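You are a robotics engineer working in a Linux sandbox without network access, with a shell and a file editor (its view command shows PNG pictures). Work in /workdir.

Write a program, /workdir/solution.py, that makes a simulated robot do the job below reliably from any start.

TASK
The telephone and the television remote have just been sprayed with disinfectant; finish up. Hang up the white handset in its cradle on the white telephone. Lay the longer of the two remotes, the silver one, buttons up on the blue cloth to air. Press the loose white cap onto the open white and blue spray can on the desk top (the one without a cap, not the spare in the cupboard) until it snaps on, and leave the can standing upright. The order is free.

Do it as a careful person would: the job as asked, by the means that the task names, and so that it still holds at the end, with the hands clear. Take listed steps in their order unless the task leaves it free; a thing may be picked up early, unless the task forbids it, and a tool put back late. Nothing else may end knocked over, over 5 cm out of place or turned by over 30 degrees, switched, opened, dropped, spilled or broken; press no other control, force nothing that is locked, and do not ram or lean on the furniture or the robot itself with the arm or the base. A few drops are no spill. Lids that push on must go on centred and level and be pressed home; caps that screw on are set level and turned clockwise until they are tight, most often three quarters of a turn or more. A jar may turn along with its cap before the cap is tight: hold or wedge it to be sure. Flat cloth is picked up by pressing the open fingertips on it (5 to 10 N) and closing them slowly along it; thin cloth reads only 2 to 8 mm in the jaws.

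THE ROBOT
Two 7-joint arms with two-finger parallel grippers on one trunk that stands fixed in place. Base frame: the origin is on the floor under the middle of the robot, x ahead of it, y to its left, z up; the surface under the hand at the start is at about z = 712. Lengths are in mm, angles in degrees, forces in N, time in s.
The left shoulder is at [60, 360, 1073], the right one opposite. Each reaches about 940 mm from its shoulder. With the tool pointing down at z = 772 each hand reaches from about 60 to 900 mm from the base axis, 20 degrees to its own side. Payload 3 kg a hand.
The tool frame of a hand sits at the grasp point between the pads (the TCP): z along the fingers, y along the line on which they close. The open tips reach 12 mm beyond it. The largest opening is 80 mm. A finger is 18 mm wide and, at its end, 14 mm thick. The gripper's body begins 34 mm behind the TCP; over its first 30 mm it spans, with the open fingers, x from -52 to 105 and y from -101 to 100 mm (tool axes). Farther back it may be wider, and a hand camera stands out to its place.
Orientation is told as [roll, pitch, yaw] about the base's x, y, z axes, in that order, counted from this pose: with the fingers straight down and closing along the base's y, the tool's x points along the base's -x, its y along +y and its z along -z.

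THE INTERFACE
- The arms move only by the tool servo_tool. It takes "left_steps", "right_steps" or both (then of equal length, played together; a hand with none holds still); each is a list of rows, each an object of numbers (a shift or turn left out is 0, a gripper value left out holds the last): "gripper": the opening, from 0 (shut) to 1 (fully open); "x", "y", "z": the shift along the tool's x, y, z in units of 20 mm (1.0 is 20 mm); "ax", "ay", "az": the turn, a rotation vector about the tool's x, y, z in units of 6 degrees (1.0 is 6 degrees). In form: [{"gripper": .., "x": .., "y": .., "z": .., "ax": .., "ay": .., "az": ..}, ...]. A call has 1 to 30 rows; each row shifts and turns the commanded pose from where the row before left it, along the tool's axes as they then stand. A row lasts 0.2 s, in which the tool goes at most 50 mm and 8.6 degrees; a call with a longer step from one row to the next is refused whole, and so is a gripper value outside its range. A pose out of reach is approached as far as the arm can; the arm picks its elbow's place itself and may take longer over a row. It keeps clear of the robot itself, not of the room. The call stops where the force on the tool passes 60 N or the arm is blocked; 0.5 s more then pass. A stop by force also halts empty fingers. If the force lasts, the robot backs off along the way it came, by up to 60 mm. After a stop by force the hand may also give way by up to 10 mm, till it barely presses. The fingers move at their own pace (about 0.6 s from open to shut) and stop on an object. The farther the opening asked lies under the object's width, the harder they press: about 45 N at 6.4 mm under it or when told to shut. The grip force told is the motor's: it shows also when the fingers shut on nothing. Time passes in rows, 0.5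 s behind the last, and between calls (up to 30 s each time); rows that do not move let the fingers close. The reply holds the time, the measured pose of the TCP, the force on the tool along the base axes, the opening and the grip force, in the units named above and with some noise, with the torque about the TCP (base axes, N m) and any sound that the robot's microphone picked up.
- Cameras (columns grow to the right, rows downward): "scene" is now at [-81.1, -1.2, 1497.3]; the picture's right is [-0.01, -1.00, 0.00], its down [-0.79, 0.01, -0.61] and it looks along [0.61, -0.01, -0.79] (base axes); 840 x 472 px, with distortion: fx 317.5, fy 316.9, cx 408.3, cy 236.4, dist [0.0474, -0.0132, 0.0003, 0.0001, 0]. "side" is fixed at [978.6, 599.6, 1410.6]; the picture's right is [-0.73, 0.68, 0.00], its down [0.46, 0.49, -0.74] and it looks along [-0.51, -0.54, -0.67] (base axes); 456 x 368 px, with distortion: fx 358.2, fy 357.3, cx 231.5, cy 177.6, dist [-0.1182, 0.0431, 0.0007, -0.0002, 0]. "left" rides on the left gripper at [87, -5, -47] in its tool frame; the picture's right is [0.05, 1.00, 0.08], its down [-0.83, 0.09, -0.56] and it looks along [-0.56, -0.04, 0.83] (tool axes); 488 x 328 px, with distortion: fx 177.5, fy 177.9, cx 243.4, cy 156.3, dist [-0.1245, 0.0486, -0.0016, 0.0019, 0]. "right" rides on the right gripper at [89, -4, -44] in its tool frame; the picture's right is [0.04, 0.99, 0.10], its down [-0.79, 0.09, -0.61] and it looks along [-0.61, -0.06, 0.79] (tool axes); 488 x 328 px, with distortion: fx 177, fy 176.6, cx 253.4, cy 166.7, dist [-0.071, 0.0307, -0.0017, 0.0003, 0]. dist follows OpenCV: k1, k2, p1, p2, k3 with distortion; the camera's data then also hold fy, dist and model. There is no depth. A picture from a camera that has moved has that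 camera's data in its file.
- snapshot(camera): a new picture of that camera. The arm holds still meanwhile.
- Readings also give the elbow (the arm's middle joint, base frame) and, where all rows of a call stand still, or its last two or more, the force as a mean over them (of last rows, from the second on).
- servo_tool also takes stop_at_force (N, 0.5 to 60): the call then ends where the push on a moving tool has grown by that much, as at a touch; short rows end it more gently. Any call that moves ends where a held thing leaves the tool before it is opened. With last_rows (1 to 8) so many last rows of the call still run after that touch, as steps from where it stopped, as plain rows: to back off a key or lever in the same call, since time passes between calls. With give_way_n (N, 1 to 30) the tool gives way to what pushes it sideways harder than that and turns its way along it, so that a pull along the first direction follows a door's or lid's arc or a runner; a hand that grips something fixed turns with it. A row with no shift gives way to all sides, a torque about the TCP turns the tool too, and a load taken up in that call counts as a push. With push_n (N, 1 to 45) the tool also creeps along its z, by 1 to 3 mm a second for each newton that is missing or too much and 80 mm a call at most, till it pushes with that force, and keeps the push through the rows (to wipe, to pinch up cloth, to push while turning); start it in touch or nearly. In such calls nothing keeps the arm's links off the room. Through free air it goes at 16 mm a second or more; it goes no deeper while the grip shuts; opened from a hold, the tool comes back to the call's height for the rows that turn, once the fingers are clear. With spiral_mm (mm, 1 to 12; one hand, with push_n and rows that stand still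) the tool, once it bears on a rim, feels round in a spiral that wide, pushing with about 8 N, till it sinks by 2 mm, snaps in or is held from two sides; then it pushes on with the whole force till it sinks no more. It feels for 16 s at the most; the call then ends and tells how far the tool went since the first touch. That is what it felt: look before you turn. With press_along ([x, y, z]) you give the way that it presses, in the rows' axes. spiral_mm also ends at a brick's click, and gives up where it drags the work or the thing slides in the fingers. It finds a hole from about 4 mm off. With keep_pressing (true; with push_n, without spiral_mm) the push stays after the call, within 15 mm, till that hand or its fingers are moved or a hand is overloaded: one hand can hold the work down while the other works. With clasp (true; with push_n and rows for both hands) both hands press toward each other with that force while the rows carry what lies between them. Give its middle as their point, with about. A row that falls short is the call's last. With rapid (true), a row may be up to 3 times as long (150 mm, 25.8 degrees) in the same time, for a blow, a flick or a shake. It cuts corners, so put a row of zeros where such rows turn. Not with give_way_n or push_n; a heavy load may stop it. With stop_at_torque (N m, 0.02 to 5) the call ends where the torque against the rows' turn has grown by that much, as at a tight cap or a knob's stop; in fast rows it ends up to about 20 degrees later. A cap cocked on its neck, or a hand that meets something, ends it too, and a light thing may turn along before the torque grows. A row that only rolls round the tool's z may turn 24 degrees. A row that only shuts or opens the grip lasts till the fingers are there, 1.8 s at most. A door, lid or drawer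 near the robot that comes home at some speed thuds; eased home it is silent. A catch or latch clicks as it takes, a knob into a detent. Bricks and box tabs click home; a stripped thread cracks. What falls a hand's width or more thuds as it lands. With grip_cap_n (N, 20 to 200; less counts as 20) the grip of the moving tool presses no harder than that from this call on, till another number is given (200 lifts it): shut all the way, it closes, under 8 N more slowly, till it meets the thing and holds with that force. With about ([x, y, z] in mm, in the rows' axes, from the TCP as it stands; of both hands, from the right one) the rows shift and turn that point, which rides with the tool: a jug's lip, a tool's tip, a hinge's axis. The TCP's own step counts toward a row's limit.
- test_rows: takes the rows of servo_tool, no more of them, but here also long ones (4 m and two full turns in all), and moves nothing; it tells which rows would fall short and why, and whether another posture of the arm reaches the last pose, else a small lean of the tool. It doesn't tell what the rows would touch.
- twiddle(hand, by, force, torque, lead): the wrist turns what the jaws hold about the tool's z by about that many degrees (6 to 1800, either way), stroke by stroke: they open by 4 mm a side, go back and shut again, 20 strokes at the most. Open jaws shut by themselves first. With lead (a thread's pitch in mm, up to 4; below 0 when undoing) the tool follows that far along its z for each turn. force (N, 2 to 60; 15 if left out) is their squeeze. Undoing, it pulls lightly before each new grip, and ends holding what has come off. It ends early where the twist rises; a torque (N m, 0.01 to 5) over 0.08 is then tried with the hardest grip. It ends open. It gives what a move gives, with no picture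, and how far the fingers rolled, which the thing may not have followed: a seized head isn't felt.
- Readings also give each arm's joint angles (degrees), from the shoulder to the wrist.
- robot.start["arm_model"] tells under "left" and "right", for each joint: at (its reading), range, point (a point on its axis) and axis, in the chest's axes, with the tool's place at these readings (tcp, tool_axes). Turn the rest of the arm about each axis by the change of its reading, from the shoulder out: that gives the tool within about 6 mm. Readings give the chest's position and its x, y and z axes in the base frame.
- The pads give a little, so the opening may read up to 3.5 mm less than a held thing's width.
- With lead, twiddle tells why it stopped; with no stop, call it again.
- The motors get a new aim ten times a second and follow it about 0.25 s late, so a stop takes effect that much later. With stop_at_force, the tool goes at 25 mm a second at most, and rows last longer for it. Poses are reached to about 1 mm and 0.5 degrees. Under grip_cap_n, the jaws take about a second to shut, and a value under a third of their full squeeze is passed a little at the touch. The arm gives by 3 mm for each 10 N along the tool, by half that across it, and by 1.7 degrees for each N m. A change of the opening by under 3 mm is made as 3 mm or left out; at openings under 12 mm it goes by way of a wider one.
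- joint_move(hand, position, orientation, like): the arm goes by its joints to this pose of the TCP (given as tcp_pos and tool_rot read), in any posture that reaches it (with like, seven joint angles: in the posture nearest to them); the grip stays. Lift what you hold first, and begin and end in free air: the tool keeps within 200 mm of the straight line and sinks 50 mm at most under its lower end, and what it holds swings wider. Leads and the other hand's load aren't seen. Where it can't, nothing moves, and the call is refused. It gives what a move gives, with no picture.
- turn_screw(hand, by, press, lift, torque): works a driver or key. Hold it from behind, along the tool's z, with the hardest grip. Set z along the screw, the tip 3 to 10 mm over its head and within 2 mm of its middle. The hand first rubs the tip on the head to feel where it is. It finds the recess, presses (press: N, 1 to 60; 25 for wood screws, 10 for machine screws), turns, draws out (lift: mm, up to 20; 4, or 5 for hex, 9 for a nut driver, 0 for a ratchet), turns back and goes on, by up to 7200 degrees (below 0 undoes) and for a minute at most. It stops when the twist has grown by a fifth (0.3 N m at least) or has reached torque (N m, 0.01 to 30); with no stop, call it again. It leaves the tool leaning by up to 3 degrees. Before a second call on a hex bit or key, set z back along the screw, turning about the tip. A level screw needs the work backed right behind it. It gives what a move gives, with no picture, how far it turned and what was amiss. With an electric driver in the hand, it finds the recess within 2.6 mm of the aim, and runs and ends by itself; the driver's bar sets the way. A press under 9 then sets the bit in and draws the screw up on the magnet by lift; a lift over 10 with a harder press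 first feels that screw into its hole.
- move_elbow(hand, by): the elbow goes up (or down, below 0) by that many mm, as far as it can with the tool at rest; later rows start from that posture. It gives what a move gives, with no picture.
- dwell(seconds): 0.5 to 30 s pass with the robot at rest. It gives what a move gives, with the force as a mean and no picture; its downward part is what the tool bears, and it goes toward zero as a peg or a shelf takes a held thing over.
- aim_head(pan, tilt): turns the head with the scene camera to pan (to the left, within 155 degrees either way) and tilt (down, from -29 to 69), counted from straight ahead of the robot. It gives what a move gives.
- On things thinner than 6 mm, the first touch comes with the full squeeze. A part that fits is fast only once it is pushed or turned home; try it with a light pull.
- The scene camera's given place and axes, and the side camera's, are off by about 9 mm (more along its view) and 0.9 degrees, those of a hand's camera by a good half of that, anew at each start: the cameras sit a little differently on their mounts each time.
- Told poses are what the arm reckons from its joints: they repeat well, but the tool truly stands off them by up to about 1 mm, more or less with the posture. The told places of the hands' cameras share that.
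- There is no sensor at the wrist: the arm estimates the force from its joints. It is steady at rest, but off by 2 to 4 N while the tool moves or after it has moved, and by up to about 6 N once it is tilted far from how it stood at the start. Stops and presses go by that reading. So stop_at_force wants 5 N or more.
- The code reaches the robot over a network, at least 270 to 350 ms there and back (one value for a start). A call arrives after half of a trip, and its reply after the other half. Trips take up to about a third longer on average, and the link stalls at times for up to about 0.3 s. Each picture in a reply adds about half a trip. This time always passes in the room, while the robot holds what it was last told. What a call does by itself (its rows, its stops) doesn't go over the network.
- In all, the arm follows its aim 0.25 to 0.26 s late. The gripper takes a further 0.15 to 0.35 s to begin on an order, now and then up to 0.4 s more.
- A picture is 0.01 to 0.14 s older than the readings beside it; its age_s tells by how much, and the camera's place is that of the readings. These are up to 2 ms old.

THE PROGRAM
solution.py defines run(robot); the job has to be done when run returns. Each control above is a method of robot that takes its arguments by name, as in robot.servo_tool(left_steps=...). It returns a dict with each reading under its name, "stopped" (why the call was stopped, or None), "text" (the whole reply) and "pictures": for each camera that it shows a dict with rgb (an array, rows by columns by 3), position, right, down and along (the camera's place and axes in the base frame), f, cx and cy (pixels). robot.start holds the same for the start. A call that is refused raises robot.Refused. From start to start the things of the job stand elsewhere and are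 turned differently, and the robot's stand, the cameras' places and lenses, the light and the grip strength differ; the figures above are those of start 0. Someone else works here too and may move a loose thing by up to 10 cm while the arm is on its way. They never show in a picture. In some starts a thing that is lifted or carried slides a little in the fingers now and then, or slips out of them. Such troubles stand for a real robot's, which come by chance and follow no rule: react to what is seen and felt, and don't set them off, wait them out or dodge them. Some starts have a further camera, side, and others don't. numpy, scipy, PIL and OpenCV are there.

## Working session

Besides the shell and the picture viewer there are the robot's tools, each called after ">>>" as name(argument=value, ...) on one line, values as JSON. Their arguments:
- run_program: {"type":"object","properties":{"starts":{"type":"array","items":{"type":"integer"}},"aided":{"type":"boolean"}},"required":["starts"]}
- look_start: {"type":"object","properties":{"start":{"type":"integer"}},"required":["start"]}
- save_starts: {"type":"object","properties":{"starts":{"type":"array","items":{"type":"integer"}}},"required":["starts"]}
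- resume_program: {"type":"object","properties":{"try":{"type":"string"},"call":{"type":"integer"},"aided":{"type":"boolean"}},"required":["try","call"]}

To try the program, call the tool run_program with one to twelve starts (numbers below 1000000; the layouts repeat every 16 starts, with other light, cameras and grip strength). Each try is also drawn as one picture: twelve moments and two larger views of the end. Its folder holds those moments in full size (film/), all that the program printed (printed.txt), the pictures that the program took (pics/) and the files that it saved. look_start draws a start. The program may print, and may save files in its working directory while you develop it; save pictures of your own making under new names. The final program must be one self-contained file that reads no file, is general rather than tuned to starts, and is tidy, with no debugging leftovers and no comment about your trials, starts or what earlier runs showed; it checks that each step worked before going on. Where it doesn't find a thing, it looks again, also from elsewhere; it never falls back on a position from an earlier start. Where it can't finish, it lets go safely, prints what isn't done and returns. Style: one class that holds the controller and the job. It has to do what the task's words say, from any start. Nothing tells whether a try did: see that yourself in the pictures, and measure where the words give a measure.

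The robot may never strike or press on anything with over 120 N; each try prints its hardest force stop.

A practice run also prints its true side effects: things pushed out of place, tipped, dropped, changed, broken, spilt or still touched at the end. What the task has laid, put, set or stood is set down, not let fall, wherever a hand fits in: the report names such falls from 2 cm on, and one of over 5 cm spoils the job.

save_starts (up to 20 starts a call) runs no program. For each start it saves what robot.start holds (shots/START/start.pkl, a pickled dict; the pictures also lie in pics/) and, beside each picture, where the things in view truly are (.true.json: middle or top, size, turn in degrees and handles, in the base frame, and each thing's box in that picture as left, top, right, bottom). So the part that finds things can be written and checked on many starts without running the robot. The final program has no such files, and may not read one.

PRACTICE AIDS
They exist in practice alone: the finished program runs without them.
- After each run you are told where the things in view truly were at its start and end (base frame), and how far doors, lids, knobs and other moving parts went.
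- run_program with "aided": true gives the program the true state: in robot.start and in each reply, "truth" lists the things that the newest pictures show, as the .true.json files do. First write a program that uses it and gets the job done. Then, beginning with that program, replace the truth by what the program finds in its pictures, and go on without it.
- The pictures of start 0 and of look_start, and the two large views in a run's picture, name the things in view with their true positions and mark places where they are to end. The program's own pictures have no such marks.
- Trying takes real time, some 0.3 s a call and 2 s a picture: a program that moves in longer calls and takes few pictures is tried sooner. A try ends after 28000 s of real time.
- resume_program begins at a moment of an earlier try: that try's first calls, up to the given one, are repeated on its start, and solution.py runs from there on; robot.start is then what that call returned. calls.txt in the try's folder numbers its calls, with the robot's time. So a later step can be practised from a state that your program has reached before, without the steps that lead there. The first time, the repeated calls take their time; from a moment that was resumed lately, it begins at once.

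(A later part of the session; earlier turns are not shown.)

```bash
cd /workdir && cat dev/p2.py
```

```text
def freedoms(shift=0.0, rise=0.0, tilt=0.0, yaw=0.0, growth=0.0):
    moves = np.diag([shift, shift, rise, tilt, tilt, yaw, growth])
    return moves[moves.any(1)]


# ---------------------------------------------------------------- finding things

def colours(view, points):
    """Log colours of points in a view; NaN where it has no clear sight of them from above."""
    pixels = project(view, points)
    seen = (read(view.clear, pixels) > 0.99) & (unit(view.pos - points)[..., 2] > 0.3)
    return np.where(seen[..., None], np.log(read(view.rgb, pixels) + 12), np.nan)


def quantile(stack, share=0.5):
    """The value that this share of the stack lies under, along its first axis and leaving out NaN."""
    ordered = np.sort(stack, 0)
    rank = share * np.maximum(np.isfinite(ordered).sum(0, keepdims=True) - 1, 0)
    return sum(np.take_along_axis(ordered, k.astype(int), 0)[0] for k in (np.floor(rank), np.ceil(rank))) / 2


def light_map(views, plane, share=0.5):
    """How much lighter than the desk each point of a plane is; a small share leaves out gloss."""
    maps = [colours(view, plane).mean(2) for view in views]
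    return quantile([m - np.nanpercentile(m, 25) if np.isfinite(m).any() else m for m in maps], share)


def blue_map(views, plane):
    """How much bluer than white each point of a plane is."""
    image = quantile([colours(view, plane) for view in views])
    light, blue = image.mean(2), image[..., 2] - image[..., 0]
    return blue - np.median(blue[light >= np.nanpercentile(light, 98.5)]) if np.isfinite(light).any() else blue


def find_cloth(views, plane, scale):
    """The cloth: the largest blue patch, whose pieces may be parted by what lies on it."""
    step = spacing_of(plane)
    blue = blue_map(views, plane + CLOTH_TOP)
    mask = binary_opening(blue > 0.22, iterations=round(8 / step))
    labels, count = label(maximum_filter(mask, round(70 / step)))
    if not count:
        return None
    points = plane[mask & (labels == np.bincount(labels[mask], blue[mask]).argmax())]
    if not 0.3 < len(points) * (step / CLOTH_SIDE / scale) ** 2 < 2:
        return None
    middle, _, yaw = cv2.minAreaRect(points[:, :2].astype(np.float32))
    return Record(kind="cloth", pos=np.array([*middle, plane[0, 0, 2]]), axes=turn(UP * yaw), scale=scale, sure=True)


def footprint(kind, scale, yaw, step):
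    """A template that answers to a light thing on a dark ground."""
    radius = scale * np.linalg.norm(np.vstack(SHAPES[kind])[:, :2], axis=1).max()
    border = round((9 + 0.1 * radius) / step)
    half = int(radius / step) + border + 1
    inside = np.zeros((2 * half + 1,) * 2, np.float32)
    for part in SHAPES[kind]:
        corners = (part @ turn(UP * yaw).T)[:, 1::-1] * scale / step + half
        cv2.fillConvexPoly(inside, cv2.convexHull(np.round(corners * 16).astype(np.int32)), 1.0, shift=4)
    around = cv2.dilate(inside, cv2.getStructuringElement(cv2.MORPH_ELLIPSE, (2 * border + 1,) * 2)) - inside
    return inside / inside.sum() - around / around.sum()


def light_likeness(views, kind, desk, scale, yaws):
    """For each yaw and each point of the desk: how much it looks as if this light thing lay there."""
    light = light_map(views, desk + UP * 0.62 * scale * BOUNDS[kind][1, 2])
    light = np.clip(np.nan_to_num(light, nan=0.4), 0, None).astype(np.float32)
    return np.array([cv2.filter2D(light, -1, footprint(kind, scale, yaw, spacing_of(desk))) for yaw in yaws])


def can_likeness(views, kind, desk, scale):
    """For each point of the desk: how well the colours above it match those of this can."""
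    cues = []
    for view in views:
        ground = colours(view, desk).reshape(-1, 3)
        if np.isnan(ground).all():
            continue
        toward = unit((view.pos - desk) * [1, 1, 0])
        tones = np.array([colours(view, desk + scale * (UP * z + toward * radius)) for z, radius in CAN_FRONT[kind]])
        red, green, blue = np.moveaxis(tones - np.nanpercentile(ground, 35, axis=0), -1, 0)
        light = (red + green + blue) / 3
        if kind == "can":
            label, band, top = light[:3].mean(0), light[3:5].mean(0), light[5:].mean(0)
            cue = np.min([label, top, label - band + 0.1, 1.5 * (blue - red)[3:5].mean(0)], 0)
        elif kind == "green can":
            cue = 1.5 * np.sort(2 * green - red - blue - 0.15, 0)[:3].mean(0)
        else:
            cue = np.sort(np.minimum(3 * (green - red), 2 * (0.25 - light)), 0)[:3].mean(0)
        cues.append(np.clip(cue, 0, 0.5))
    likeness = np.nansum(cues, 0) / (np.isfinite(cues).sum(0) + 0.5) + np.zeros(desk.shape[:2])
    return cv2.GaussianBlur(likeness, (0, 0), 10 / spacing_of(desk))[None]


def candidates(views, kind, desk, scale, count=5):
    """The likeliest poses of a thing that stands on one of these points of the desk."""
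    yaws = np.arange(0, 1 if kind in ROUND else 180, 7.5)
    scores = can_likeness(views, kind, desk, scale) if kind in CAN_FRONT else \
        light_likeness(views, kind, desk, scale, yaws)
    best = scores.max(0)
    peaks = map(tuple, np.argwhere((best == maximum_filter(best, 13)) & (best > 0.08)))
    return [Record(kind=kind, pos=desk[at], axes=turn(UP * yaws[scores[:, at[0], at[1]].argmax()]), scale=scale,
                   likeness=best[at]) for at in sorted(peaks, key=lambda at: -best[at])[:count]]


def without(view, *things):
    """The view with these things marked as blocking it."""
    view = changed(view, clear=view.clear.copy())
    for thing in things:
        parts = SHAPES[thing.kind]
        for part in [np.vstack(parts)] if thing.kind in ROUND else parts:
            blank(view, placed(thing, part + 1.5 * unit(part - part.mean(0))))
    return view


def turned_round(thing):
    """A thing turned end for end."""
    turned = changed(thing, axes=thing.axes @ turn([0, 180, 0] if thing.kind == "cap" else UP * 180))
    return changed(turned, pos=turned.pos + centre_of(thing) - centre_of(turned))


def merit_of(fit):
    """How much to believe a fit; most things lie upright."""
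    return (fit.support + 0.08 * (lean_of(fit) < 5)) * fit.likeness ** 0.3


def fit_tumbled(views, guesses):
    """The best fits of a thing that may lie any way up, and askew, at one of these places."""
    moves = freedoms(shift=10, rise=6, tilt=10, yaw=8)
    fits = [fit_outline(views, resting(guess, guess.axes @ axes, guess.pos), moves, (12, 8, 5, 3))
            for guess in guesses for axes in ATTITUDES[guess.kind]]
    return [fit_outline(views, fit, moves, (8, 5, 5, 3, 2, 2)) for fit in sorted(fits, key=merit_of)[-4:]]


def lightness(views, thing, points):
    """The log brightness at points of a thing's model, as the darker views have it."""
    tones = np.array([colours(view, placed(thing, points)).mean(1) for view in views])
    seen = np.isfinite(tones).any(0)
    return np.nanpercentile(tones[:, seen], 30, axis=0).mean() if seen.any() else np.nan


def hollowness(view, cap):
    """How much a view speaks for the cap's open end being where the model has it: a light rim, an uneven inside."""
    eye = (view.pos - cap.pos) @ cap.axes
    rim = lathe([(0, 1.0)])
    tones = colours(view, placed(cap, rim * np.reshape([6, 12, 18, 20, 22, 24, 25, 26, 27], (-1, 1, 1)))).mean(2)
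    if unit(eye)[2] > -0.25 or np.isnan(tones).any():
        return 0.0
    ridge = (tones[5:].max(0) - tones[2:5].mean(0))[rim @ unit(eye) < 0.1].mean()
    sharpness = view.focal[0] * eye[2] / (eye @ eye)
    return 5 * sharpness ** 2 * float(np.clip(ridge + tones[:3].std() - 0.14, -0.15, 0.15))


def cord_likeness(views, handset):
    """How much it looks as if something thin and light came out of the handset's cord end."""
    fan = np.array(list(product([-1], np.linspace(-0.3, 0.3, 5), np.linspace(-0.4, 0.2, 5))))
    points = placed(handset, [-94, 0, 24] + fan * np.arange(4, 18, 2)[:, None, None])
    cues = []
    for view in views:
        size = 2 * round(11 * view.focal[0] / np.linalg.norm(points[0, 0] - view.pos)) + 1
        disc = cv2.getStructuringElement(cv2.MORPH_ELLIPSE, (size, size))
        thin, pixels = cv2.morphologyEx(np.log(view.grey + 12), cv2.MORPH_TOPHAT, disc), project(view, points)
        cues.append(np.where(read(without(view, handset).clear, pixels) > 0.99, read(thin, pixels), np.nan))
    return np.log(np.nan_to_num(quantile(cues, 0.4)).max(1).mean() + 0.05)


def right_way_round(views, thing):
    """Tell a thing's two ends apart: the handset's by its cord, the phone's by its display, the cap's by its hollow."""
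    ways = (thing, turned_round(thing))
    if thing.kind == "handset":
        merits = [cord_likeness(views, way) for way in ways]
    elif thing.kind == "phone":
        merits = [-lightness(views, way, [(x, y, 32) for x in (62, 74) for y in (-15, -28, -42, -55)]) for way in ways]
    elif thing.kind == "cap":
        merits = [sum(hollowness(view, way) for view in views) + 0.18 * way.axes[2, 2] for way in ways]
    else:
        merits = [1.0, 0.0]
    return changed(ways[int(merits[1] > merits[0])], sure=bool(abs(merits[0] - merits[1]) > 0.2))


def shows_buttons(views, remote):
    keys = [(x, y, 23) for x in (41, 59) for y in (-10.5, 10.5)]
    face = [(x, 0, 22) for x in (50, 68, 72, 90)]
    return any(lightness(views, way, face) - lightness(views, way, keys) > 0.15
               for way in (remote, turned_round(remote)))
```

```bash
cd /workdir && cat dev/p3.py
```

```text
# ---------------------------------------------------------------- the arms

SHOULDER = {hand: np.array([60.0, 360.0 * side, 1073.0]) for hand, side in SIDE.items()}
FLANGE_BACK, WRIST_OFFSET, FOREARM_OFFSET, LIMB_RADIUS = 207.0, 88.0, 62.0, 54.0
EASY_STRETCH, FULL_STRETCH = 675.0, 714.0
PALM = ((-22, -102, -110), (22, 102, -34))
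HAND_BOXES = [PALM, ((-54, -48, -110), (32, 48, -49)), ((30, -28, -115), (106, 22, -36)),
              ((-60, -60, -210), (60, 60, -105))]
FINGER_ROOM, FINGERTIP = 15.0, 12.0
# Where things may be held. The roll turns the tool round the thing's length, the pitches lean it about its closing
# line, and the setbacks draw it back.
Hold = partial(Record, roll=0, yaws=(0, 180), setbacks=(0,), cost=0)
HOLDS = {
    "handset": [Hold(x=x, z=31, width=38 + (x / 27) ** 4, pitches=(0, 10, 18, 25, 32), setbacks=(0, 6))
                for x in (0, -15, 15, -28, 28, -38, 38)]
    + [Hold(x=side * x, z=31, width=width, roll=roll, pitches=(-25, -12, 0, 14, 27), setbacks=(4, 10), cost=10)
       for side in (1, -1) for roll, x, width in ((0, 43, 43), (90, 26, 21.5), (-90, 26, 21.5), (180, 45, 44))],
    "remote": [Hold(x=x, z=15, width=46.5, pitches=(0, 10, 20, 30)) for x in (0, -15, 15, -30, 30, -55, 55, -75, 75)],
    "cap": [Hold(x=0, z=24, width=53.5, yaws=range(0, 360, 20), pitches=range(-180, 180, 12), setbacks=(2, 6, 10))],
}


def tool_pose(pos, yaw, pitch=0.0, roll=0.0):
    return Record(pos=np.array(pos, float), axes=turn(UP * yaw) @ turn([0, pitch, 0]) @ turn([roll, 0, 0]) @ TOOL_DOWN)


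def angles_of(hand, pose):
    """Yaw, pitch and roll, with the yaw counted within the range that the wrist turns through."""
    roll, pitch, yaw = Rotation.from_matrix(pose.axes @ TOOL_DOWN).as_euler("xyz", degrees=True)
    midway = heading(pose.pos - SHOULDER[hand]) - 45 * SIDE[hand]
    return np.array([midway + wrap(yaw - midway), pitch, roll])


def arm_at(hand, pose):
    """Where flange and wrist are at a tool pose, how far the arm stretches and its wrist twists."""
    flange = pose.pos - FLANGE_BACK * pose.axes[:, 2]
    inward = unit((SHOULDER[hand] - flange) @ pose.axes * [1, 1, 0])
    wrist = flange + WRIST_OFFSET * pose.axes @ inward
    return Record(flange=flange, wrist=wrist, stretch=np.linalg.norm(wrist - SHOULDER[hand]),
                  twist=abs(wrap(heading(inward) + 45 * SIDE[hand])))


def drawn_in(hand, pose, stretch=FULL_STRETCH - 10):
    """The pose, shifted level toward the shoulder as far as is needed to reach it."""
    for _ in range(4):
        excess = max(arm_at(hand, pose).stretch - stretch, 0)
        pose = changed(pose, pos=pose.pos + excess * unit((SHOULDER[hand] - pose.pos) * [1, 1, 0]))
    return pose


def backed_off(pose):
    return changed(pose, pos=pose.pos - 130 * pose.axes[:, 2])


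def between(hand, start, end, shares):
    """Tool poses at these shares of the way from start to end."""
    first, last = angles_of(hand, start), angles_of(hand, end)
    return [tool_pose(start.pos + share * (end.pos - start.pos), *(first + share * (last - first)))
            for share in shares]


def rows_through(poses):
    steps = [relative(a, b) for a, b in zip(poses, poses[1:])]
    return [dict(zip(("x", "y", "z", "ax", "ay", "az"), np.r_[step.pos / 20, turn_of(step.axes) / 6].tolist()))
            for step in steps]


def finger_boxes(opening):
    return [np.sort([(-10, side * opening / 2, -34), (10, side * (opening / 2 + thickness), end)], 0)
            for side in (1, -1) for thickness, end in ((14, FINGERTIP), (27, -FINGERTIP))]


def box_points(box, margin):
    """A lattice of points that fills a box and a margin round it."""
    return np.array(list(product(*np.linspace(np.subtract(box[0], margin), np.add(box[1], margin), 7).T)))


def gap_between(frame, boxes, points):
    """The least distance between points and boxes that are given relative to a frame."""
    local = ((points - frame.pos) @ frame.axes)[:, None]
    low, high = np.array(boxes).transpose(1, 0, 2)
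    outside = np.maximum(np.maximum(low - local, local - high), 0)
    return float(np.sqrt((outside * outside).sum(2).min(initial=1e6)))


def box_of(thing):
    return [thing.scale * BOUNDS[thing.kind]]


def surface_of(thing):
    """Points that stand for a thing when keeping clear of it."""
    points = []
    for part in SHAPES[thing.kind]:
        rim = cv2.convexHull(part[:, :2].astype(np.float32))[:, 0]
        rim = np.vstack([rim, rim[:1]])
        run = np.r_[0, np.cumsum(np.linalg.norm(np.diff(rim, axis=0), axis=1))]
        rim = np.column_stack([np.interp(np.arange(0, run[-1], 14), run, column) for column in rim.T])
        top = part[:, 2].max()
        rings = [(1, z) for z in np.arange(top, part[:, 2].min(), -30)] + [(0.6, top), (0.2, top)]
        points += [np.c_[rim.mean(0) + size * (rim - rim.mean(0)), np.full(len(rim), z)] for size, z in rings]
    points = np.vstack(points)
    return placed(thing, points[np.unique(np.round(points / 12), axis=0, return_index=True)[1]])


def clearances(hand, pose, opening, obstacles):
    """How far the hand, the wrist and the forearm stay from the desk and from each thing on it."""
    arm = arm_at(hand, pose)
    forearm = np.linspace(arm.wrist, 0.7 * arm.wrist + 0.3 * SHOULDER[hand], 6)
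    inner_side = SIDE[hand] * unit(np.cross(arm.wrist - arm.flange, pose.axes[:, 2]))
    limbs = np.vstack([arm.flange, (arm.flange + arm.wrist) / 2, forearm, forearm + FOREARM_OFFSET * inner_side])
    lowest = min(pose.pos[2] + (HAND_BOXES * pose.axes[2]).min(1).sum(1).min(), limbs[:, 2].min() - LIMB_RADIUS)
    boxes = HAND_BOXES + finger_boxes(opening)
    return np.array([lowest - obstacles.desk]
                    + [min(gap_between(pose, boxes, points), cdist(limbs, points).min() - LIMB_RADIUS)
                       for points in obstacles.things if level_distance(points[0], pose.pos) < 520])


def strain(hand, pose, opening, obstacles):
    """What a tool pose costs in lean, stretch, twist and nearness to things; infinite if it won't do."""
    lean = 180 - lean_of(pose)
    if lean > 62:
        return np.inf
    arm = arm_at(hand, pose)
    if arm.stretch > FULL_STRETCH or arm.twist > 152:
        return np.inf
    gaps = clearances(hand, pose, opening, obstacles)
    if gaps.min() < 5:
        return np.inf
    excesses = np.r_[lean / 17, (arm.stretch - EASY_STRETCH) / 8, (arm.twist - 115) / 20, (28 - gaps) / 5]
    return float((np.maximum(excesses, 0) ** 2).sum())


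def grasps_of(thing):
    """The ways to hold a thing: tool poses relative to it, each with a hand, an opening and a cost."""
    grasps, own = [], np.vstack(SHAPES[thing.kind]) * thing.scale
    for hold in HOLDS[thing.kind]:
        point, width = np.array([hold.x, 0, hold.z]) * thing.scale, hold.width * thing.scale
        for yaw, pitch in product(hold.yaws, hold.pitches):
            axes = turn([hold.roll, 0, 0]) @ tool_pose(UP, yaw, pitch).axes
            poses = [Record(pos=point - setback * axes[:, 2], axes=axes) for setback in hold.setbacks]
            grasps += [changed(pose, hand=hand, yaw=yaw, roll=hold.roll, cost=hold.cost + (hold.x / 12) ** 2,
                               width=width, opening=min(width + FINGER_ROOM, FULL_OPENING))
                       for pose in poses if gap_between(pose, HAND_BOXES, own) > 2.5 for hand in SIDE][:2]
    return grasps


def held_by(grasp, thing):
    """A thing's pose relative to the tool that holds it by this grasp."""
    return relative(grasp, relative(thing, thing))


def presses_on(handset):
    """The ways to press fingertips on the handset's back, so as to slide it; in the form of grasps."""
    top = BOUNDS["handset"][1, 2] * handset.scale + FINGERTIP
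    places = [*product((0, -25, 25), (90, 270), [46]), *product((-62, 62), (0, 180), [0])]
    return [changed(tool_pose([x * handset.scale, 0, top], yaw, pitch), hand=hand, width=None, opening=opening,
                    cost=10 + (x / 20) ** 2)
            for hand, (x, yaw, opening), pitch in product(SIDE, places, (0, 5, 10, 20, 30, 40, 48))]


def workable(thing, grasps, obstacles):
    """The grasps that work on a thing where it lies, cheapest first."""
    rated = [changed(grasp, cost=grasp.cost + strain(grasp.hand, carried(thing, grasp), grasp.opening, obstacles))
             for grasp in grasps]
    return sorted((grasp for grasp in rated if grasp.cost < np.inf), key=lambda grasp: grasp.cost)


def swing_cost(grasp, start, end):
    """A cost for the turn of the wrist between two poses of a thing; the handset winds up its cord."""
    first, last = (angles_of(grasp.hand, carried(pose, grasp))[0] for pose in (start, end))
    return ((last - first) / (45 if start.kind == "handset" else 90)) ** 2


def transfers(thing, grasps, goals, obstacles, slack=15.0):
    """The cheapest ways to take a thing by one of its workable grasps to one of the goals."""
    found, best = [], np.inf
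    for grasp, goal in product(grasps, goals):
        if grasp.cost + goal.cost > best + slack:
            continue
        if thing.kind in ROUND:
            goal = changed(goal, axes=goal.axes @ turn(UP * -grasp.yaw))
        cost = grasp.cost + goal.cost + strain(grasp.hand, carried(goal, grasp), grasp.opening, obstacles)
        if cost < np.inf:
            found.append(Record(grasp=grasp, goal=goal, cost=cost + swing_cost(grasp, thing, goal)))
            best = min(best, found[-1].cost)
    return sorted(found, key=lambda way: way.cost)


def varied(grasps):
    """The two cheapest grasps for each hand, each side from which it comes and each part of the thing."""
    groups = {}
    for grasp in sorted(grasps, key=lambda grasp: grasp.cost):
        groups.setdefault((grasp.hand, *np.round(grasp.axes[:, 1:].flat), round(grasp.pos[0] / 45)), []).append(grasp)
    return sorted((grasp for group in groups.values() for grasp in group[:2]), key=lambda grasp: grasp.cost)


def relays(thing, firsts, stops, goals, obstacles):
    """Ways to take a thing to a stop from which a new grasp has it easier to take it on toward a goal."""
    def onward_cost(grasp):
        direct = min(strain(grasp.hand, carried(goal, grasp), grasp.opening, obstacles) for goal in goals[:18])
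        return grasp.cost + min(direct, 70) + max(118 - lean_of(grasp), 0)

    def from_above(grasps, pose):
        return [grasp for grasp in grasps if pose.axes[2] @ grasp.axes[:, 2] < -0.47]

    def prospect(pose):
        return min((grasp.cost + (swing_cost(grasp, pose, goals[0]) if len(goals) == 1 else 0)
                    for grasp in workable(pose, from_above(seconds, pose), obstacles)), default=np.inf)

    seconds = varied(changed(grasp, cost=onward_cost(grasp)) for grasp in grasps_of(thing))
    hopes = [(stop.cost + from_above(seconds, stop)[0].cost, stop) for stop in stops if from_above(firsts, stop)]
    present = prospect(thing) if thing.pos[2] < obstacles.desk + 100 else np.inf
    found, best = [], np.inf
    for hope, stop in sorted(hopes, key=lambda pair: pair[0]):
        if hope + firsts[0].cost > best + 10:
            break
        for way in transfers(thing, from_above(firsts, stop), [stop], obstacles, 0)[:1]:
            if way.cost + hope - stop.cost < best + 10 and (onward := prospect(stop)) < present - 10:
                found.append(changed(way, cost=way.cost + onward))
                best = min(best, found[-1].cost)
    return found


def handovers(handset, grasps, point, obstacles):
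    """Ways to hold a tumbled handset out at a point, for the other hand to take it a quarter turn nearer its back."""
    boxes, found = HAND_BOXES + finger_boxes(60), []
    hand_points = np.vstack([box_points(box, 0) for box in boxes])
    for grasp, taker in product(grasps, grasps_of(handset)):
        if (taker.hand == grasp.hand or abs(grasp.roll) - abs(taker.roll) != 90 or taker.pos[0] * grasp.pos[0] > 0
                or gap_between(grasp, boxes, taker.pos + hand_points @ taker.axes.T) < 6):
            continue
        halfway = turn([-taker.roll - wrap(grasp.roll - taker.roll) / 2, 0, 0])
        for yaw in range(0, 360, 30):
            meeting = changed(handset, pos=point, axes=turn(UP * yaw) @ halfway, manner="handed", taker=taker)
            if SIDE[grasp.hand] * meeting.axes[1] @ (taker.axes[:, 2] - grasp.axes[:, 2]) > 1.1:
                meeting.cost = 30 + taker.cost + strain(taker.hand, carried(meeting, taker), taker.opening, obstacles)
                found += transfers(handset, [grasp], [meeting], obstacles)
    return found


def way_is_clear(hand, start, end, held, opening, obstacles, margin):
    """Whether the hand and what it moves stay clear of the obstacles between two tool poses."""
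    everything = np.vstack(obstacles.things)
    for pose in between(hand, start, end, np.linspace(0, 1, 21)):
        pose = drawn_in(hand, pose, FULL_STRETCH)
        if min(*clearances(hand, pose, opening, obstacles),
               gap_between(carried(pose, held), box_of(held), everything)) < margin:
            return False
    return True


def slides_freely(thing, stop, points):
    """Whether a thing can be drawn over the desk to a stop, by less than a third of a turn, past these points."""
    swing = wrap(heading(stop.axes[:, 0]) - heading(thing.axes[:, 0]))
    leeway = min(gap_between(thing, box_of(thing), points) - 2, 8)
    poses = (Record(pos=thing.pos + share * (stop.pos - thing.pos), axes=turn(UP * share * swing) @ thing.axes)
             for share in np.arange(0.1, 1, 0.1))
    return abs(swing) < 120 and all(gap_between(pose, box_of(thing), points) > max(leeway, 0) for pose in poses)
```

```bash
cd /workdir && sed -n 1,330p dev/p4.py
```

```text
# ---------------------------------------------------------------- the job

STEPS = {"handset": "hanging up the handset", "cap": "capping the spray can",
         "remote": "laying the remote on the cloth"}
BASE_OF = {"handset": "phone", "cap": "can", "remote": "cloth"}
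SEATS = {"phone": CRADLE, "can": CAP_SEAT, "cloth": CLOTH_TOP}
PARKED = {hand: tool_pose([330, 600 * side, 1150], 0) for hand, side in SIDE.items()}
REST_POSTURE = [-20, -38, -15, 140, -10, 76, -32]
SURVEY = [(-80, 260, 0, 10), (90, 220, -90, 25), (70, 20, -175, 35), (-120, 20, -60, 0)]  # x, y, yaw, pitch
HOME = {"handset": Record(sound="click", forces=(10, 15)), "cap": Record(sound="snap", forces=(14, 20, 26, 32, 38, 45))}
RUN_UPS = [(-150, 60, 0), (-150, 0, 0), (-80, 0, 0)]
TRIES = 9


def debug(*words):  # DEBUG
    with open("debug.txt", "a") as file:  # DEBUG
        print(*words, file=file)  # DEBUG


class DeskJob:
    """The controller and the job. A step that goes wrong raises RuntimeError and is tried anew."""

    def __init__(self, robot):
        self.robot = robot
        self.now = robot.start
        self.mounts = {}
        self.desk, self.scale = 750.0, 1.06
        self.middle = np.array([650.0, 0.0, self.desk])
        self.things = {}
        self.clutter = self.spread = np.zeros((0, 3))
        self.load, self.tried = None, []
        self.fallen, self.gone_home = set(), set()

    def run(self):
        undone = list(STEPS)
        if self.keep_trying(self.get_bearings, 2):
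            undone = [kind for kind in STEPS if not self.keep_trying(partial(self.work_on, kind), TRIES)]
        self.withdraw()
        print("Not done: " + "; ".join(STEPS[kind] for kind in undone) if undone else "All done.")

    def keep_trying(self, step, tries):
        """Repeat a step till it reports success. It is told whether the try before went wrong."""
        troubled = False
        for _ in range(tries):
            try:
                if step(troubled):
                    return True
                troubled = False
            except (RuntimeError, self.robot.Refused) as trouble:
                print(f"Trouble: {trouble}")
                debug("TROUBLE", self.now["t"], trouble)
                self.withdraw()
                troubled = True
        return False

    # ------------------------------------------------------------ moving

    def call(self, control, **arguments):
        self.now = getattr(self.robot, control)(**arguments)
        self.gone_home |= {kind for kind, home in HOME.items() if home.sound in str(self.now.get("heard"))}
        if self.now.get("heard"):  # DEBUG
            debug("heard", self.now["t"], self.now["heard"])
        if self.load and ("left the tool" in str(self.now["stopped"]) or self.opening(self.load.hand) < 10):
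            kind = self.give_up_load().held.kind
            self.things[kind] = changed(at_height(self.things[kind], self.desk), sure=False)
            if not (kind == "cap" and kind in self.gone_home):
                self.fallen.add(kind)
            raise RuntimeError(f"the {kind} slipped out of the fingers")

    def opening(self, hand):
        return self.now[f"{hand}_gripper_width"]

    def pose(self, hand):
        return tool_pose(self.now[f"{hand}_tcp_pos"], *self.now[f"{hand}_tool_rot"][::-1])

    def travel_height(self):
        return self.desk + BOUNDS["can"][1, 2] * self.scale + 75

    def steer(self, hand, goal, step=45.0, touch=None):
        start = self.pose(hand)
        swing = np.linalg.norm(angles_of(hand, goal) - angles_of(hand, start))
        count = max(np.linalg.norm(goal.pos - start.pos) / step, swing / 7.5)
        shares = np.linspace(0, 1, int(count * (1 if touch else 1.5)) + 2)
        poses = between(hand, start, goal, shares if touch else shares ** 2 * (3 - 2 * shares))
        rows = rows_through([start, *(drawn_in(hand, pose, FULL_STRETCH + 1) for pose in poses[1:])])
        for first in range(0, len(rows), 30):
            self.call("servo_tool", **{f"{hand}_steps": rows[first:first + 30]},
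                      **({"stop_at_force": touch} if touch else {}))
            if self.now["stopped"]:
                if touch and "as much as was asked" in self.now["stopped"]:
                    return True
                raise RuntimeError(self.now["stopped"])
        self.call("dwell", seconds=0.5)
        return False

    def move(self, hand, goal, step=45.0, touch=None):
        """Go to a pose in rows of at most step mm. With touch, stop at that force and return True."""
        for _ in range(2):
            if self.steer(hand, goal, step, touch):
                return True
            miss = relative(drawn_in(hand, goal, FULL_STRETCH + 1), self.pose(hand))
            if np.linalg.norm(miss.pos) < 4:
                break
            debug("missed", hand, self.now["t"], miss.pos.round(1), turn_of(miss.axes).round(1), goal.pos.round())
        if np.linalg.norm(miss.pos) > 12 or np.linalg.norm(turn_of(miss.axes)) > 5:
            raise RuntimeError(f"the {hand} hand did not get where it was sent")
        return False

    def ease_to(self, hand, goal):
        """Go to a pose among the things, where nothing should be touched on the way."""
        if self.move(hand, goal, step=10, touch=10):
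            raise RuntimeError(f"the {hand} hand met something on its way")

    def rise(self, hand):
        if self.pose(hand).pos[2] < self.travel_height() - 10:
            self.move(hand, at_height(self.pose(hand), self.travel_height()), step=30)

    def travel(self, hand, goal):
        """Take the empty hand over the things to a high pose, with the other hand out of the way."""
        self.park(OTHER[hand])
        self.rise(hand)
        self.move(hand, drawn_in(hand, goal))

    def park(self, hand):
        """Take a hand out of the way, and unwind the arm if its joints have wandered off."""
        if np.linalg.norm(self.pose(hand).pos - PARKED[hand].pos) > 20:
            self.rise(hand)
            self.steer(hand, PARKED[hand])
            if np.abs(np.subtract(self.now[f"{hand}_joint angles"], REST_POSTURE)).max() > 20:
                self.call("joint_move", hand=hand, position=PARKED[hand].pos.tolist(), orientation=[0, 0, 0],
                          like=REST_POSTURE)
            self.set_opening(hand, FULL_OPENING)

    def park_both(self):
        for hand in SIDE:
            self.park(hand)

    def set_opening(self, hand, opening):
        if abs(opening - self.opening(hand)) > 1:
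            self.call("servo_tool", **{f"{hand}_steps": [{"gripper": opening / FULL_OPENING}]})

    def press(self, hand, force, rows=({"z": 0.0},) * 3):
        """Push straight down with this force, through the rows."""
        down = self.pose(hand).axes.T @ -UP
        self.call("servo_tool", **{f"{hand}_steps": list(rows)}, push_n=force, press_along=down.tolist())

    def can_follow(self, hand, waypoints):
        poses = [self.pose(hand)]
        for waypoint in waypoints:
            legs = between(hand, poses[-1], waypoint, np.linspace(0.2, 1, 5))
            poses += [drawn_in(hand, pose, FULL_STRETCH + 1) for pose in legs]
        return "fall short" not in self.robot.test_rows(**{f"{hand}_steps": rows_through(poses)})["text"]

    def withdraw(self):
        """Put back whatever is still held, and park both hands."""
        for action in (self.put_back, self.leave_here, *(partial(self.park, hand) for hand in [*SIDE] * 2)):
            try:
                action()
            except (RuntimeError, self.robot.Refused) as trouble:
                print(f"Trouble while withdrawing: {trouble}")

    # ------------------------------------------------------------ looking

    def look(self, camera):
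        """A new view, with the robot's own parts masked. The fingers don't hide what they hold."""
        view = make_view(camera, self.robot.snapshot(camera=camera)["pictures"][camera])
        remount(view, self.mounts.get(camera, np.zeros(6)))
        for hand in SIDE:
            pose = self.pose(hand)
            fingers = [] if self.load else finger_boxes(self.opening(hand))
            for box in fingers + ([PALM] if hand == camera else HAND_BOXES):
                blank(view, pose.pos + box_points(box, 1.5 if self.mounts else 6) @ pose.axes.T)
            if hand != camera:
                arm = arm_at(hand, pose)
                joints = [arm.flange, arm.wrist, self.now[f"{hand}_elbow"], SHOULDER[hand]]
                for ends in zip(joints, joints[1:]):
                    blank(view, np.vstack([box_points((end, end), 65) for end in ends]))
        return view

    def head_view(self, point):
        self.call("aim_head", pan=heading(point), tilt=47.0)
        self.call("dwell", seconds=0.5)
        return self.look("scene")

    def hand_view(self, hand, point, swing=0.0):
        """A view of a point from above, with the camera swung round it by this angle."""
        yaw = heading(point - SHOULDER[hand]) - SIDE[hand] * swing
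        above = tool_pose(point - 30 * turn(UP * yaw)[:, 0], yaw, 15)
        self.travel(hand, drawn_in(hand, at_height(above, self.travel_height() + 15), EASY_STRETCH + 20))
        return self.look(hand)

    def views_of(self, point):
        """Views of a point from three sides by the nearer hand, and one from the head."""
        hand = min(SIDE, key=lambda hand: max(level_distance(point, SHOULDER[hand]), 800)
                   + 0.1 * level_distance(point, self.pose(hand).pos))
        views = [self.hand_view(hand, point, swing) for swing in (110, 30, -60)]
        return views + [self.head_view(point)]

    def end_view(self, cap):
        """A close, slanted view of one end of a cap that lies on its side."""
        obstacles, choices = self.obstacles(cap.kind), []
        for hand, swing, back, height in product(SIDE, (0, -30, 30), (60, 0), (70, 130, 200, 270)):
            yaw = heading(cap.axes[:, 2]) + swing
            pose = tool_pose(centre_of(cap) + turn(UP * yaw) @ [-back, 0, height], yaw)
            cost = strain(hand, pose, FULL_OPENING, obstacles) + (abs(swing) + height - back) / 20
            choices.append(Record(hand=hand, pose=drawn_in(hand, pose), cost=min(cost, 1000 - height)))
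        best = min(choices, key=lambda choice: choice.cost)
        self.travel(best.hand, at_height(best.pose, self.travel_height()))
        self.ease_to(best.hand, best.pose)
        return self.look(best.hand)

    def survey_views(self):
        self.park_both()
        views = [self.head_view(self.middle)]
        centre = np.array([340 + 0.4 * self.middle[0], 0.7 * self.middle[1], self.travel_height() + 15])
        for (hand, side), (x, y, yaw, pitch) in product(SIDE.items(), SURVEY):
            self.travel(hand, tool_pose(centre + [x, side * y, 0], side * yaw, pitch))
            views.append(self.look(hand))
        return views

    def whole_desk(self, step=4.0):
        return grid(self.middle, (400, 640), step, self.desk)

    def spot_cloth(self):
        """Find the cloth from the head and from a hand; the two sight lines give its height."""
        sights = []
        for aside in (0, 300, -300):
            head = self.head_view(self.middle + [0, aside, 0])
            cloth = find_cloth([head], self.whole_desk(), self.scale)
            if cloth:
                hand = self.hand_view("left", cloth.pos + [60, 100 + aside / 4, 0], 70)
                again = find_cloth([hand], grid(cloth.pos, (300, 300), 4, self.desk), self.scale)
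                if again:
                    sights = [(head.pos, cloth.pos), (hand.pos, again.pos)]
                    break
                self.park("left")
        if not sights:
            raise RuntimeError("the blue cloth is not to be seen")
        across = [np.eye(3) - np.outer(unit(end - eye), unit(end - eye)) for eye, end in sights]
        return np.linalg.solve(sum(across), sum(matrix @ eye for matrix, (eye, _) in zip(across, sights)))

    def get_bearings(self, _troubled):
        """Measure the cameras' mounts, the desk's height and the workplace's scale; find the things."""
        self.park_both()
        cloth = self.spot_cloth()
        self.middle, self.desk = cloth + [200, -150, 0], float(np.clip(cloth[2], 620, 870))
        views = self.survey_views()
        pairs = match_patches(views, self.whole_desk(1.5) + UP * 12)
        if len(pairs) < 60:
            raise RuntimeError("the cameras' pictures don't match up")
        self.mounts = solve_mounts(views, pairs)
        self.desk = lowest_level(views, pairs, self.desk)
        sized = [self.find(kind, views, self.whole_desk(), growth=0.05) for kind in ("handset", "phone", "cap")]
        if not any(sized):
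            raise RuntimeError("none of the white things is to be seen")
        self.scale = float(np.median([thing.scale for thing in sized if thing]))
        kinds = [*STEPS, *BASE_OF.values()]
        self.take_stock(views, kinds)
        self.spread = np.vstack([cloth, *(surface_of(self.things[kind]) for kind in kinds if self.things[kind])])
        debug("bearings", round(self.desk, 1), round(self.scale, 3), {k: t.pos.round().tolist() for k, t in self.things.items() if t and "can" in k})
        return True

    def take_stock(self, views, kinds):
        """Find these things anywhere on the desk, along with what stands and lies in the way."""
        desk = self.whole_desk()
        self.things["green can"] = next(iter(candidates(views, "green can", desk, self.scale)), None)
        for kind in kinds:
            self.things[kind] = self.find(kind, views, desk)
        known = [thing for thing in self.things.values() if thing and thing.kind != "black can"]
        front = min(thing.pos[0] for thing in known) + 40
        for number, can in enumerate(candidates(views, "black can", desk[desk[:, 0, 0] > front], self.scale, 3)):
            apart = all(gap_between(thing, box_of(thing), can.pos[None]) > 60 for thing in known)
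            self.things[f"black can {number}"] = can if apart and can.likeness > 0.12 else None
        bare = [without(view, *filter(None, self.things.values())) for view in views]
        low = desk + UP * 10
        self.clutter = low[::2, ::2][binary_opening(light_map(bare, low, 0.25) > 0.3, iterations=4)[::2, ::2]]

    def find(self, kind, views, area, growth=0.0):
        """Search an area of the desk for a thing; None if it isn't there."""
        if kind == "cloth":
            return find_cloth(views, area, self.scale)
        guesses = self.guesses(kind, views, area)
        fits = [fit_outline(views, guess, freedoms(shift=10, rise=0.7, yaw=5, growth=growth)) for guess in guesses]
        if fits and kind in ATTITUDES and not growth:
            fits += fit_tumbled(views, [guesses[np.argmax([merit_of(fit) for fit in fits])]])
            for height in (0, 16, 34):
                if max(fits, key=merit_of).support < 0.65:
                    fits += fit_tumbled(views, self.guesses(kind, views, area + UP * height))
        best = max(fits, key=merit_of, default=None)
        debug("find", kind, [(f.pos.round(1).tolist(), round(lean_of(f)), round(f.support, 2), round(float(f.likeness), 2)) for f in sorted(fits, key=merit_of)[:-4:-1]])
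        if best is None or best.support < (0.33 if kind == "can" else 0.47):
            return None
        return fit_outline(views, right_way_round(views, best), freedoms(3, 0.7, 0, 2, growth), (3, 2))

    def guesses(self, kind, views, area):
        """Where a thing may be; round parts of the other things don't count."""
        return [guess for guess in candidates(views, kind, area, self.scale) if kind not in ROUND or all(
            gap_between(other, box_of(other), at_height(guess, other.pos[2] + 10).pos[None])
            for other in self.others(kind))]

    def follow(self, thing, views, support=0.45):
        """A thing's pose anew, if the views show it about where it was; else None."""
        if thing.kind == "cloth":
            return find_cloth(views, grid(thing.pos, (260, 260), 4, self.desk), self.scale)
        spatial = len(views) > 1
        fit = fit_outline(views, thing, freedoms(2, 1.5 * spatial, 0.7 * spatial, 1.5), (4, 3, 2, 2))
        if fit.support < 0.7:
            loose = fit_outline(views, thing, freedoms(6, 6 * spatial, 6 * spatial, 3), (12, 8, 8, 5, 5, 3, 2, 2))
            fit = loose if loose.support > fit.support + 0.1 else fit
        debug("follow", self.now["t"], thing.kind, fit.pos.round(1), (fit.pos - thing.pos).round(1), round(heading(fit.axes[:, 0]), 1), "lean", round(lean_of(fit), 1), round(fit.support, 2), fit.seen)
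        return fit if fit.support > support and fit.seen > 20 else None

    def seek_near(self, last, views):
        """A thing's pose anew, where it was or nearby; None if the views don't show it."""
        followed = self.follow(last, views)
        if followed and (last.kind not in STEPS or followed.support > 0.7):
            return followed
        found = self.find(last.kind, views, grid(last.pos, (230, 230), 4, self.desk))
        return found if not followed or found and found.support > followed.support + 0.12 else followed

    def locate(self, *kinds):
        """Look afresh at these things; search nearby, then the whole desk, for any that has gone."""
        views, aim = [], None
        for kind in kinds:
            last, found = self.things.get(kind), None
            if last:
                if aim is None or level_distance(aim, last.pos) > 120:
                    views, aim = self.views_of(last.pos), last.pos
```

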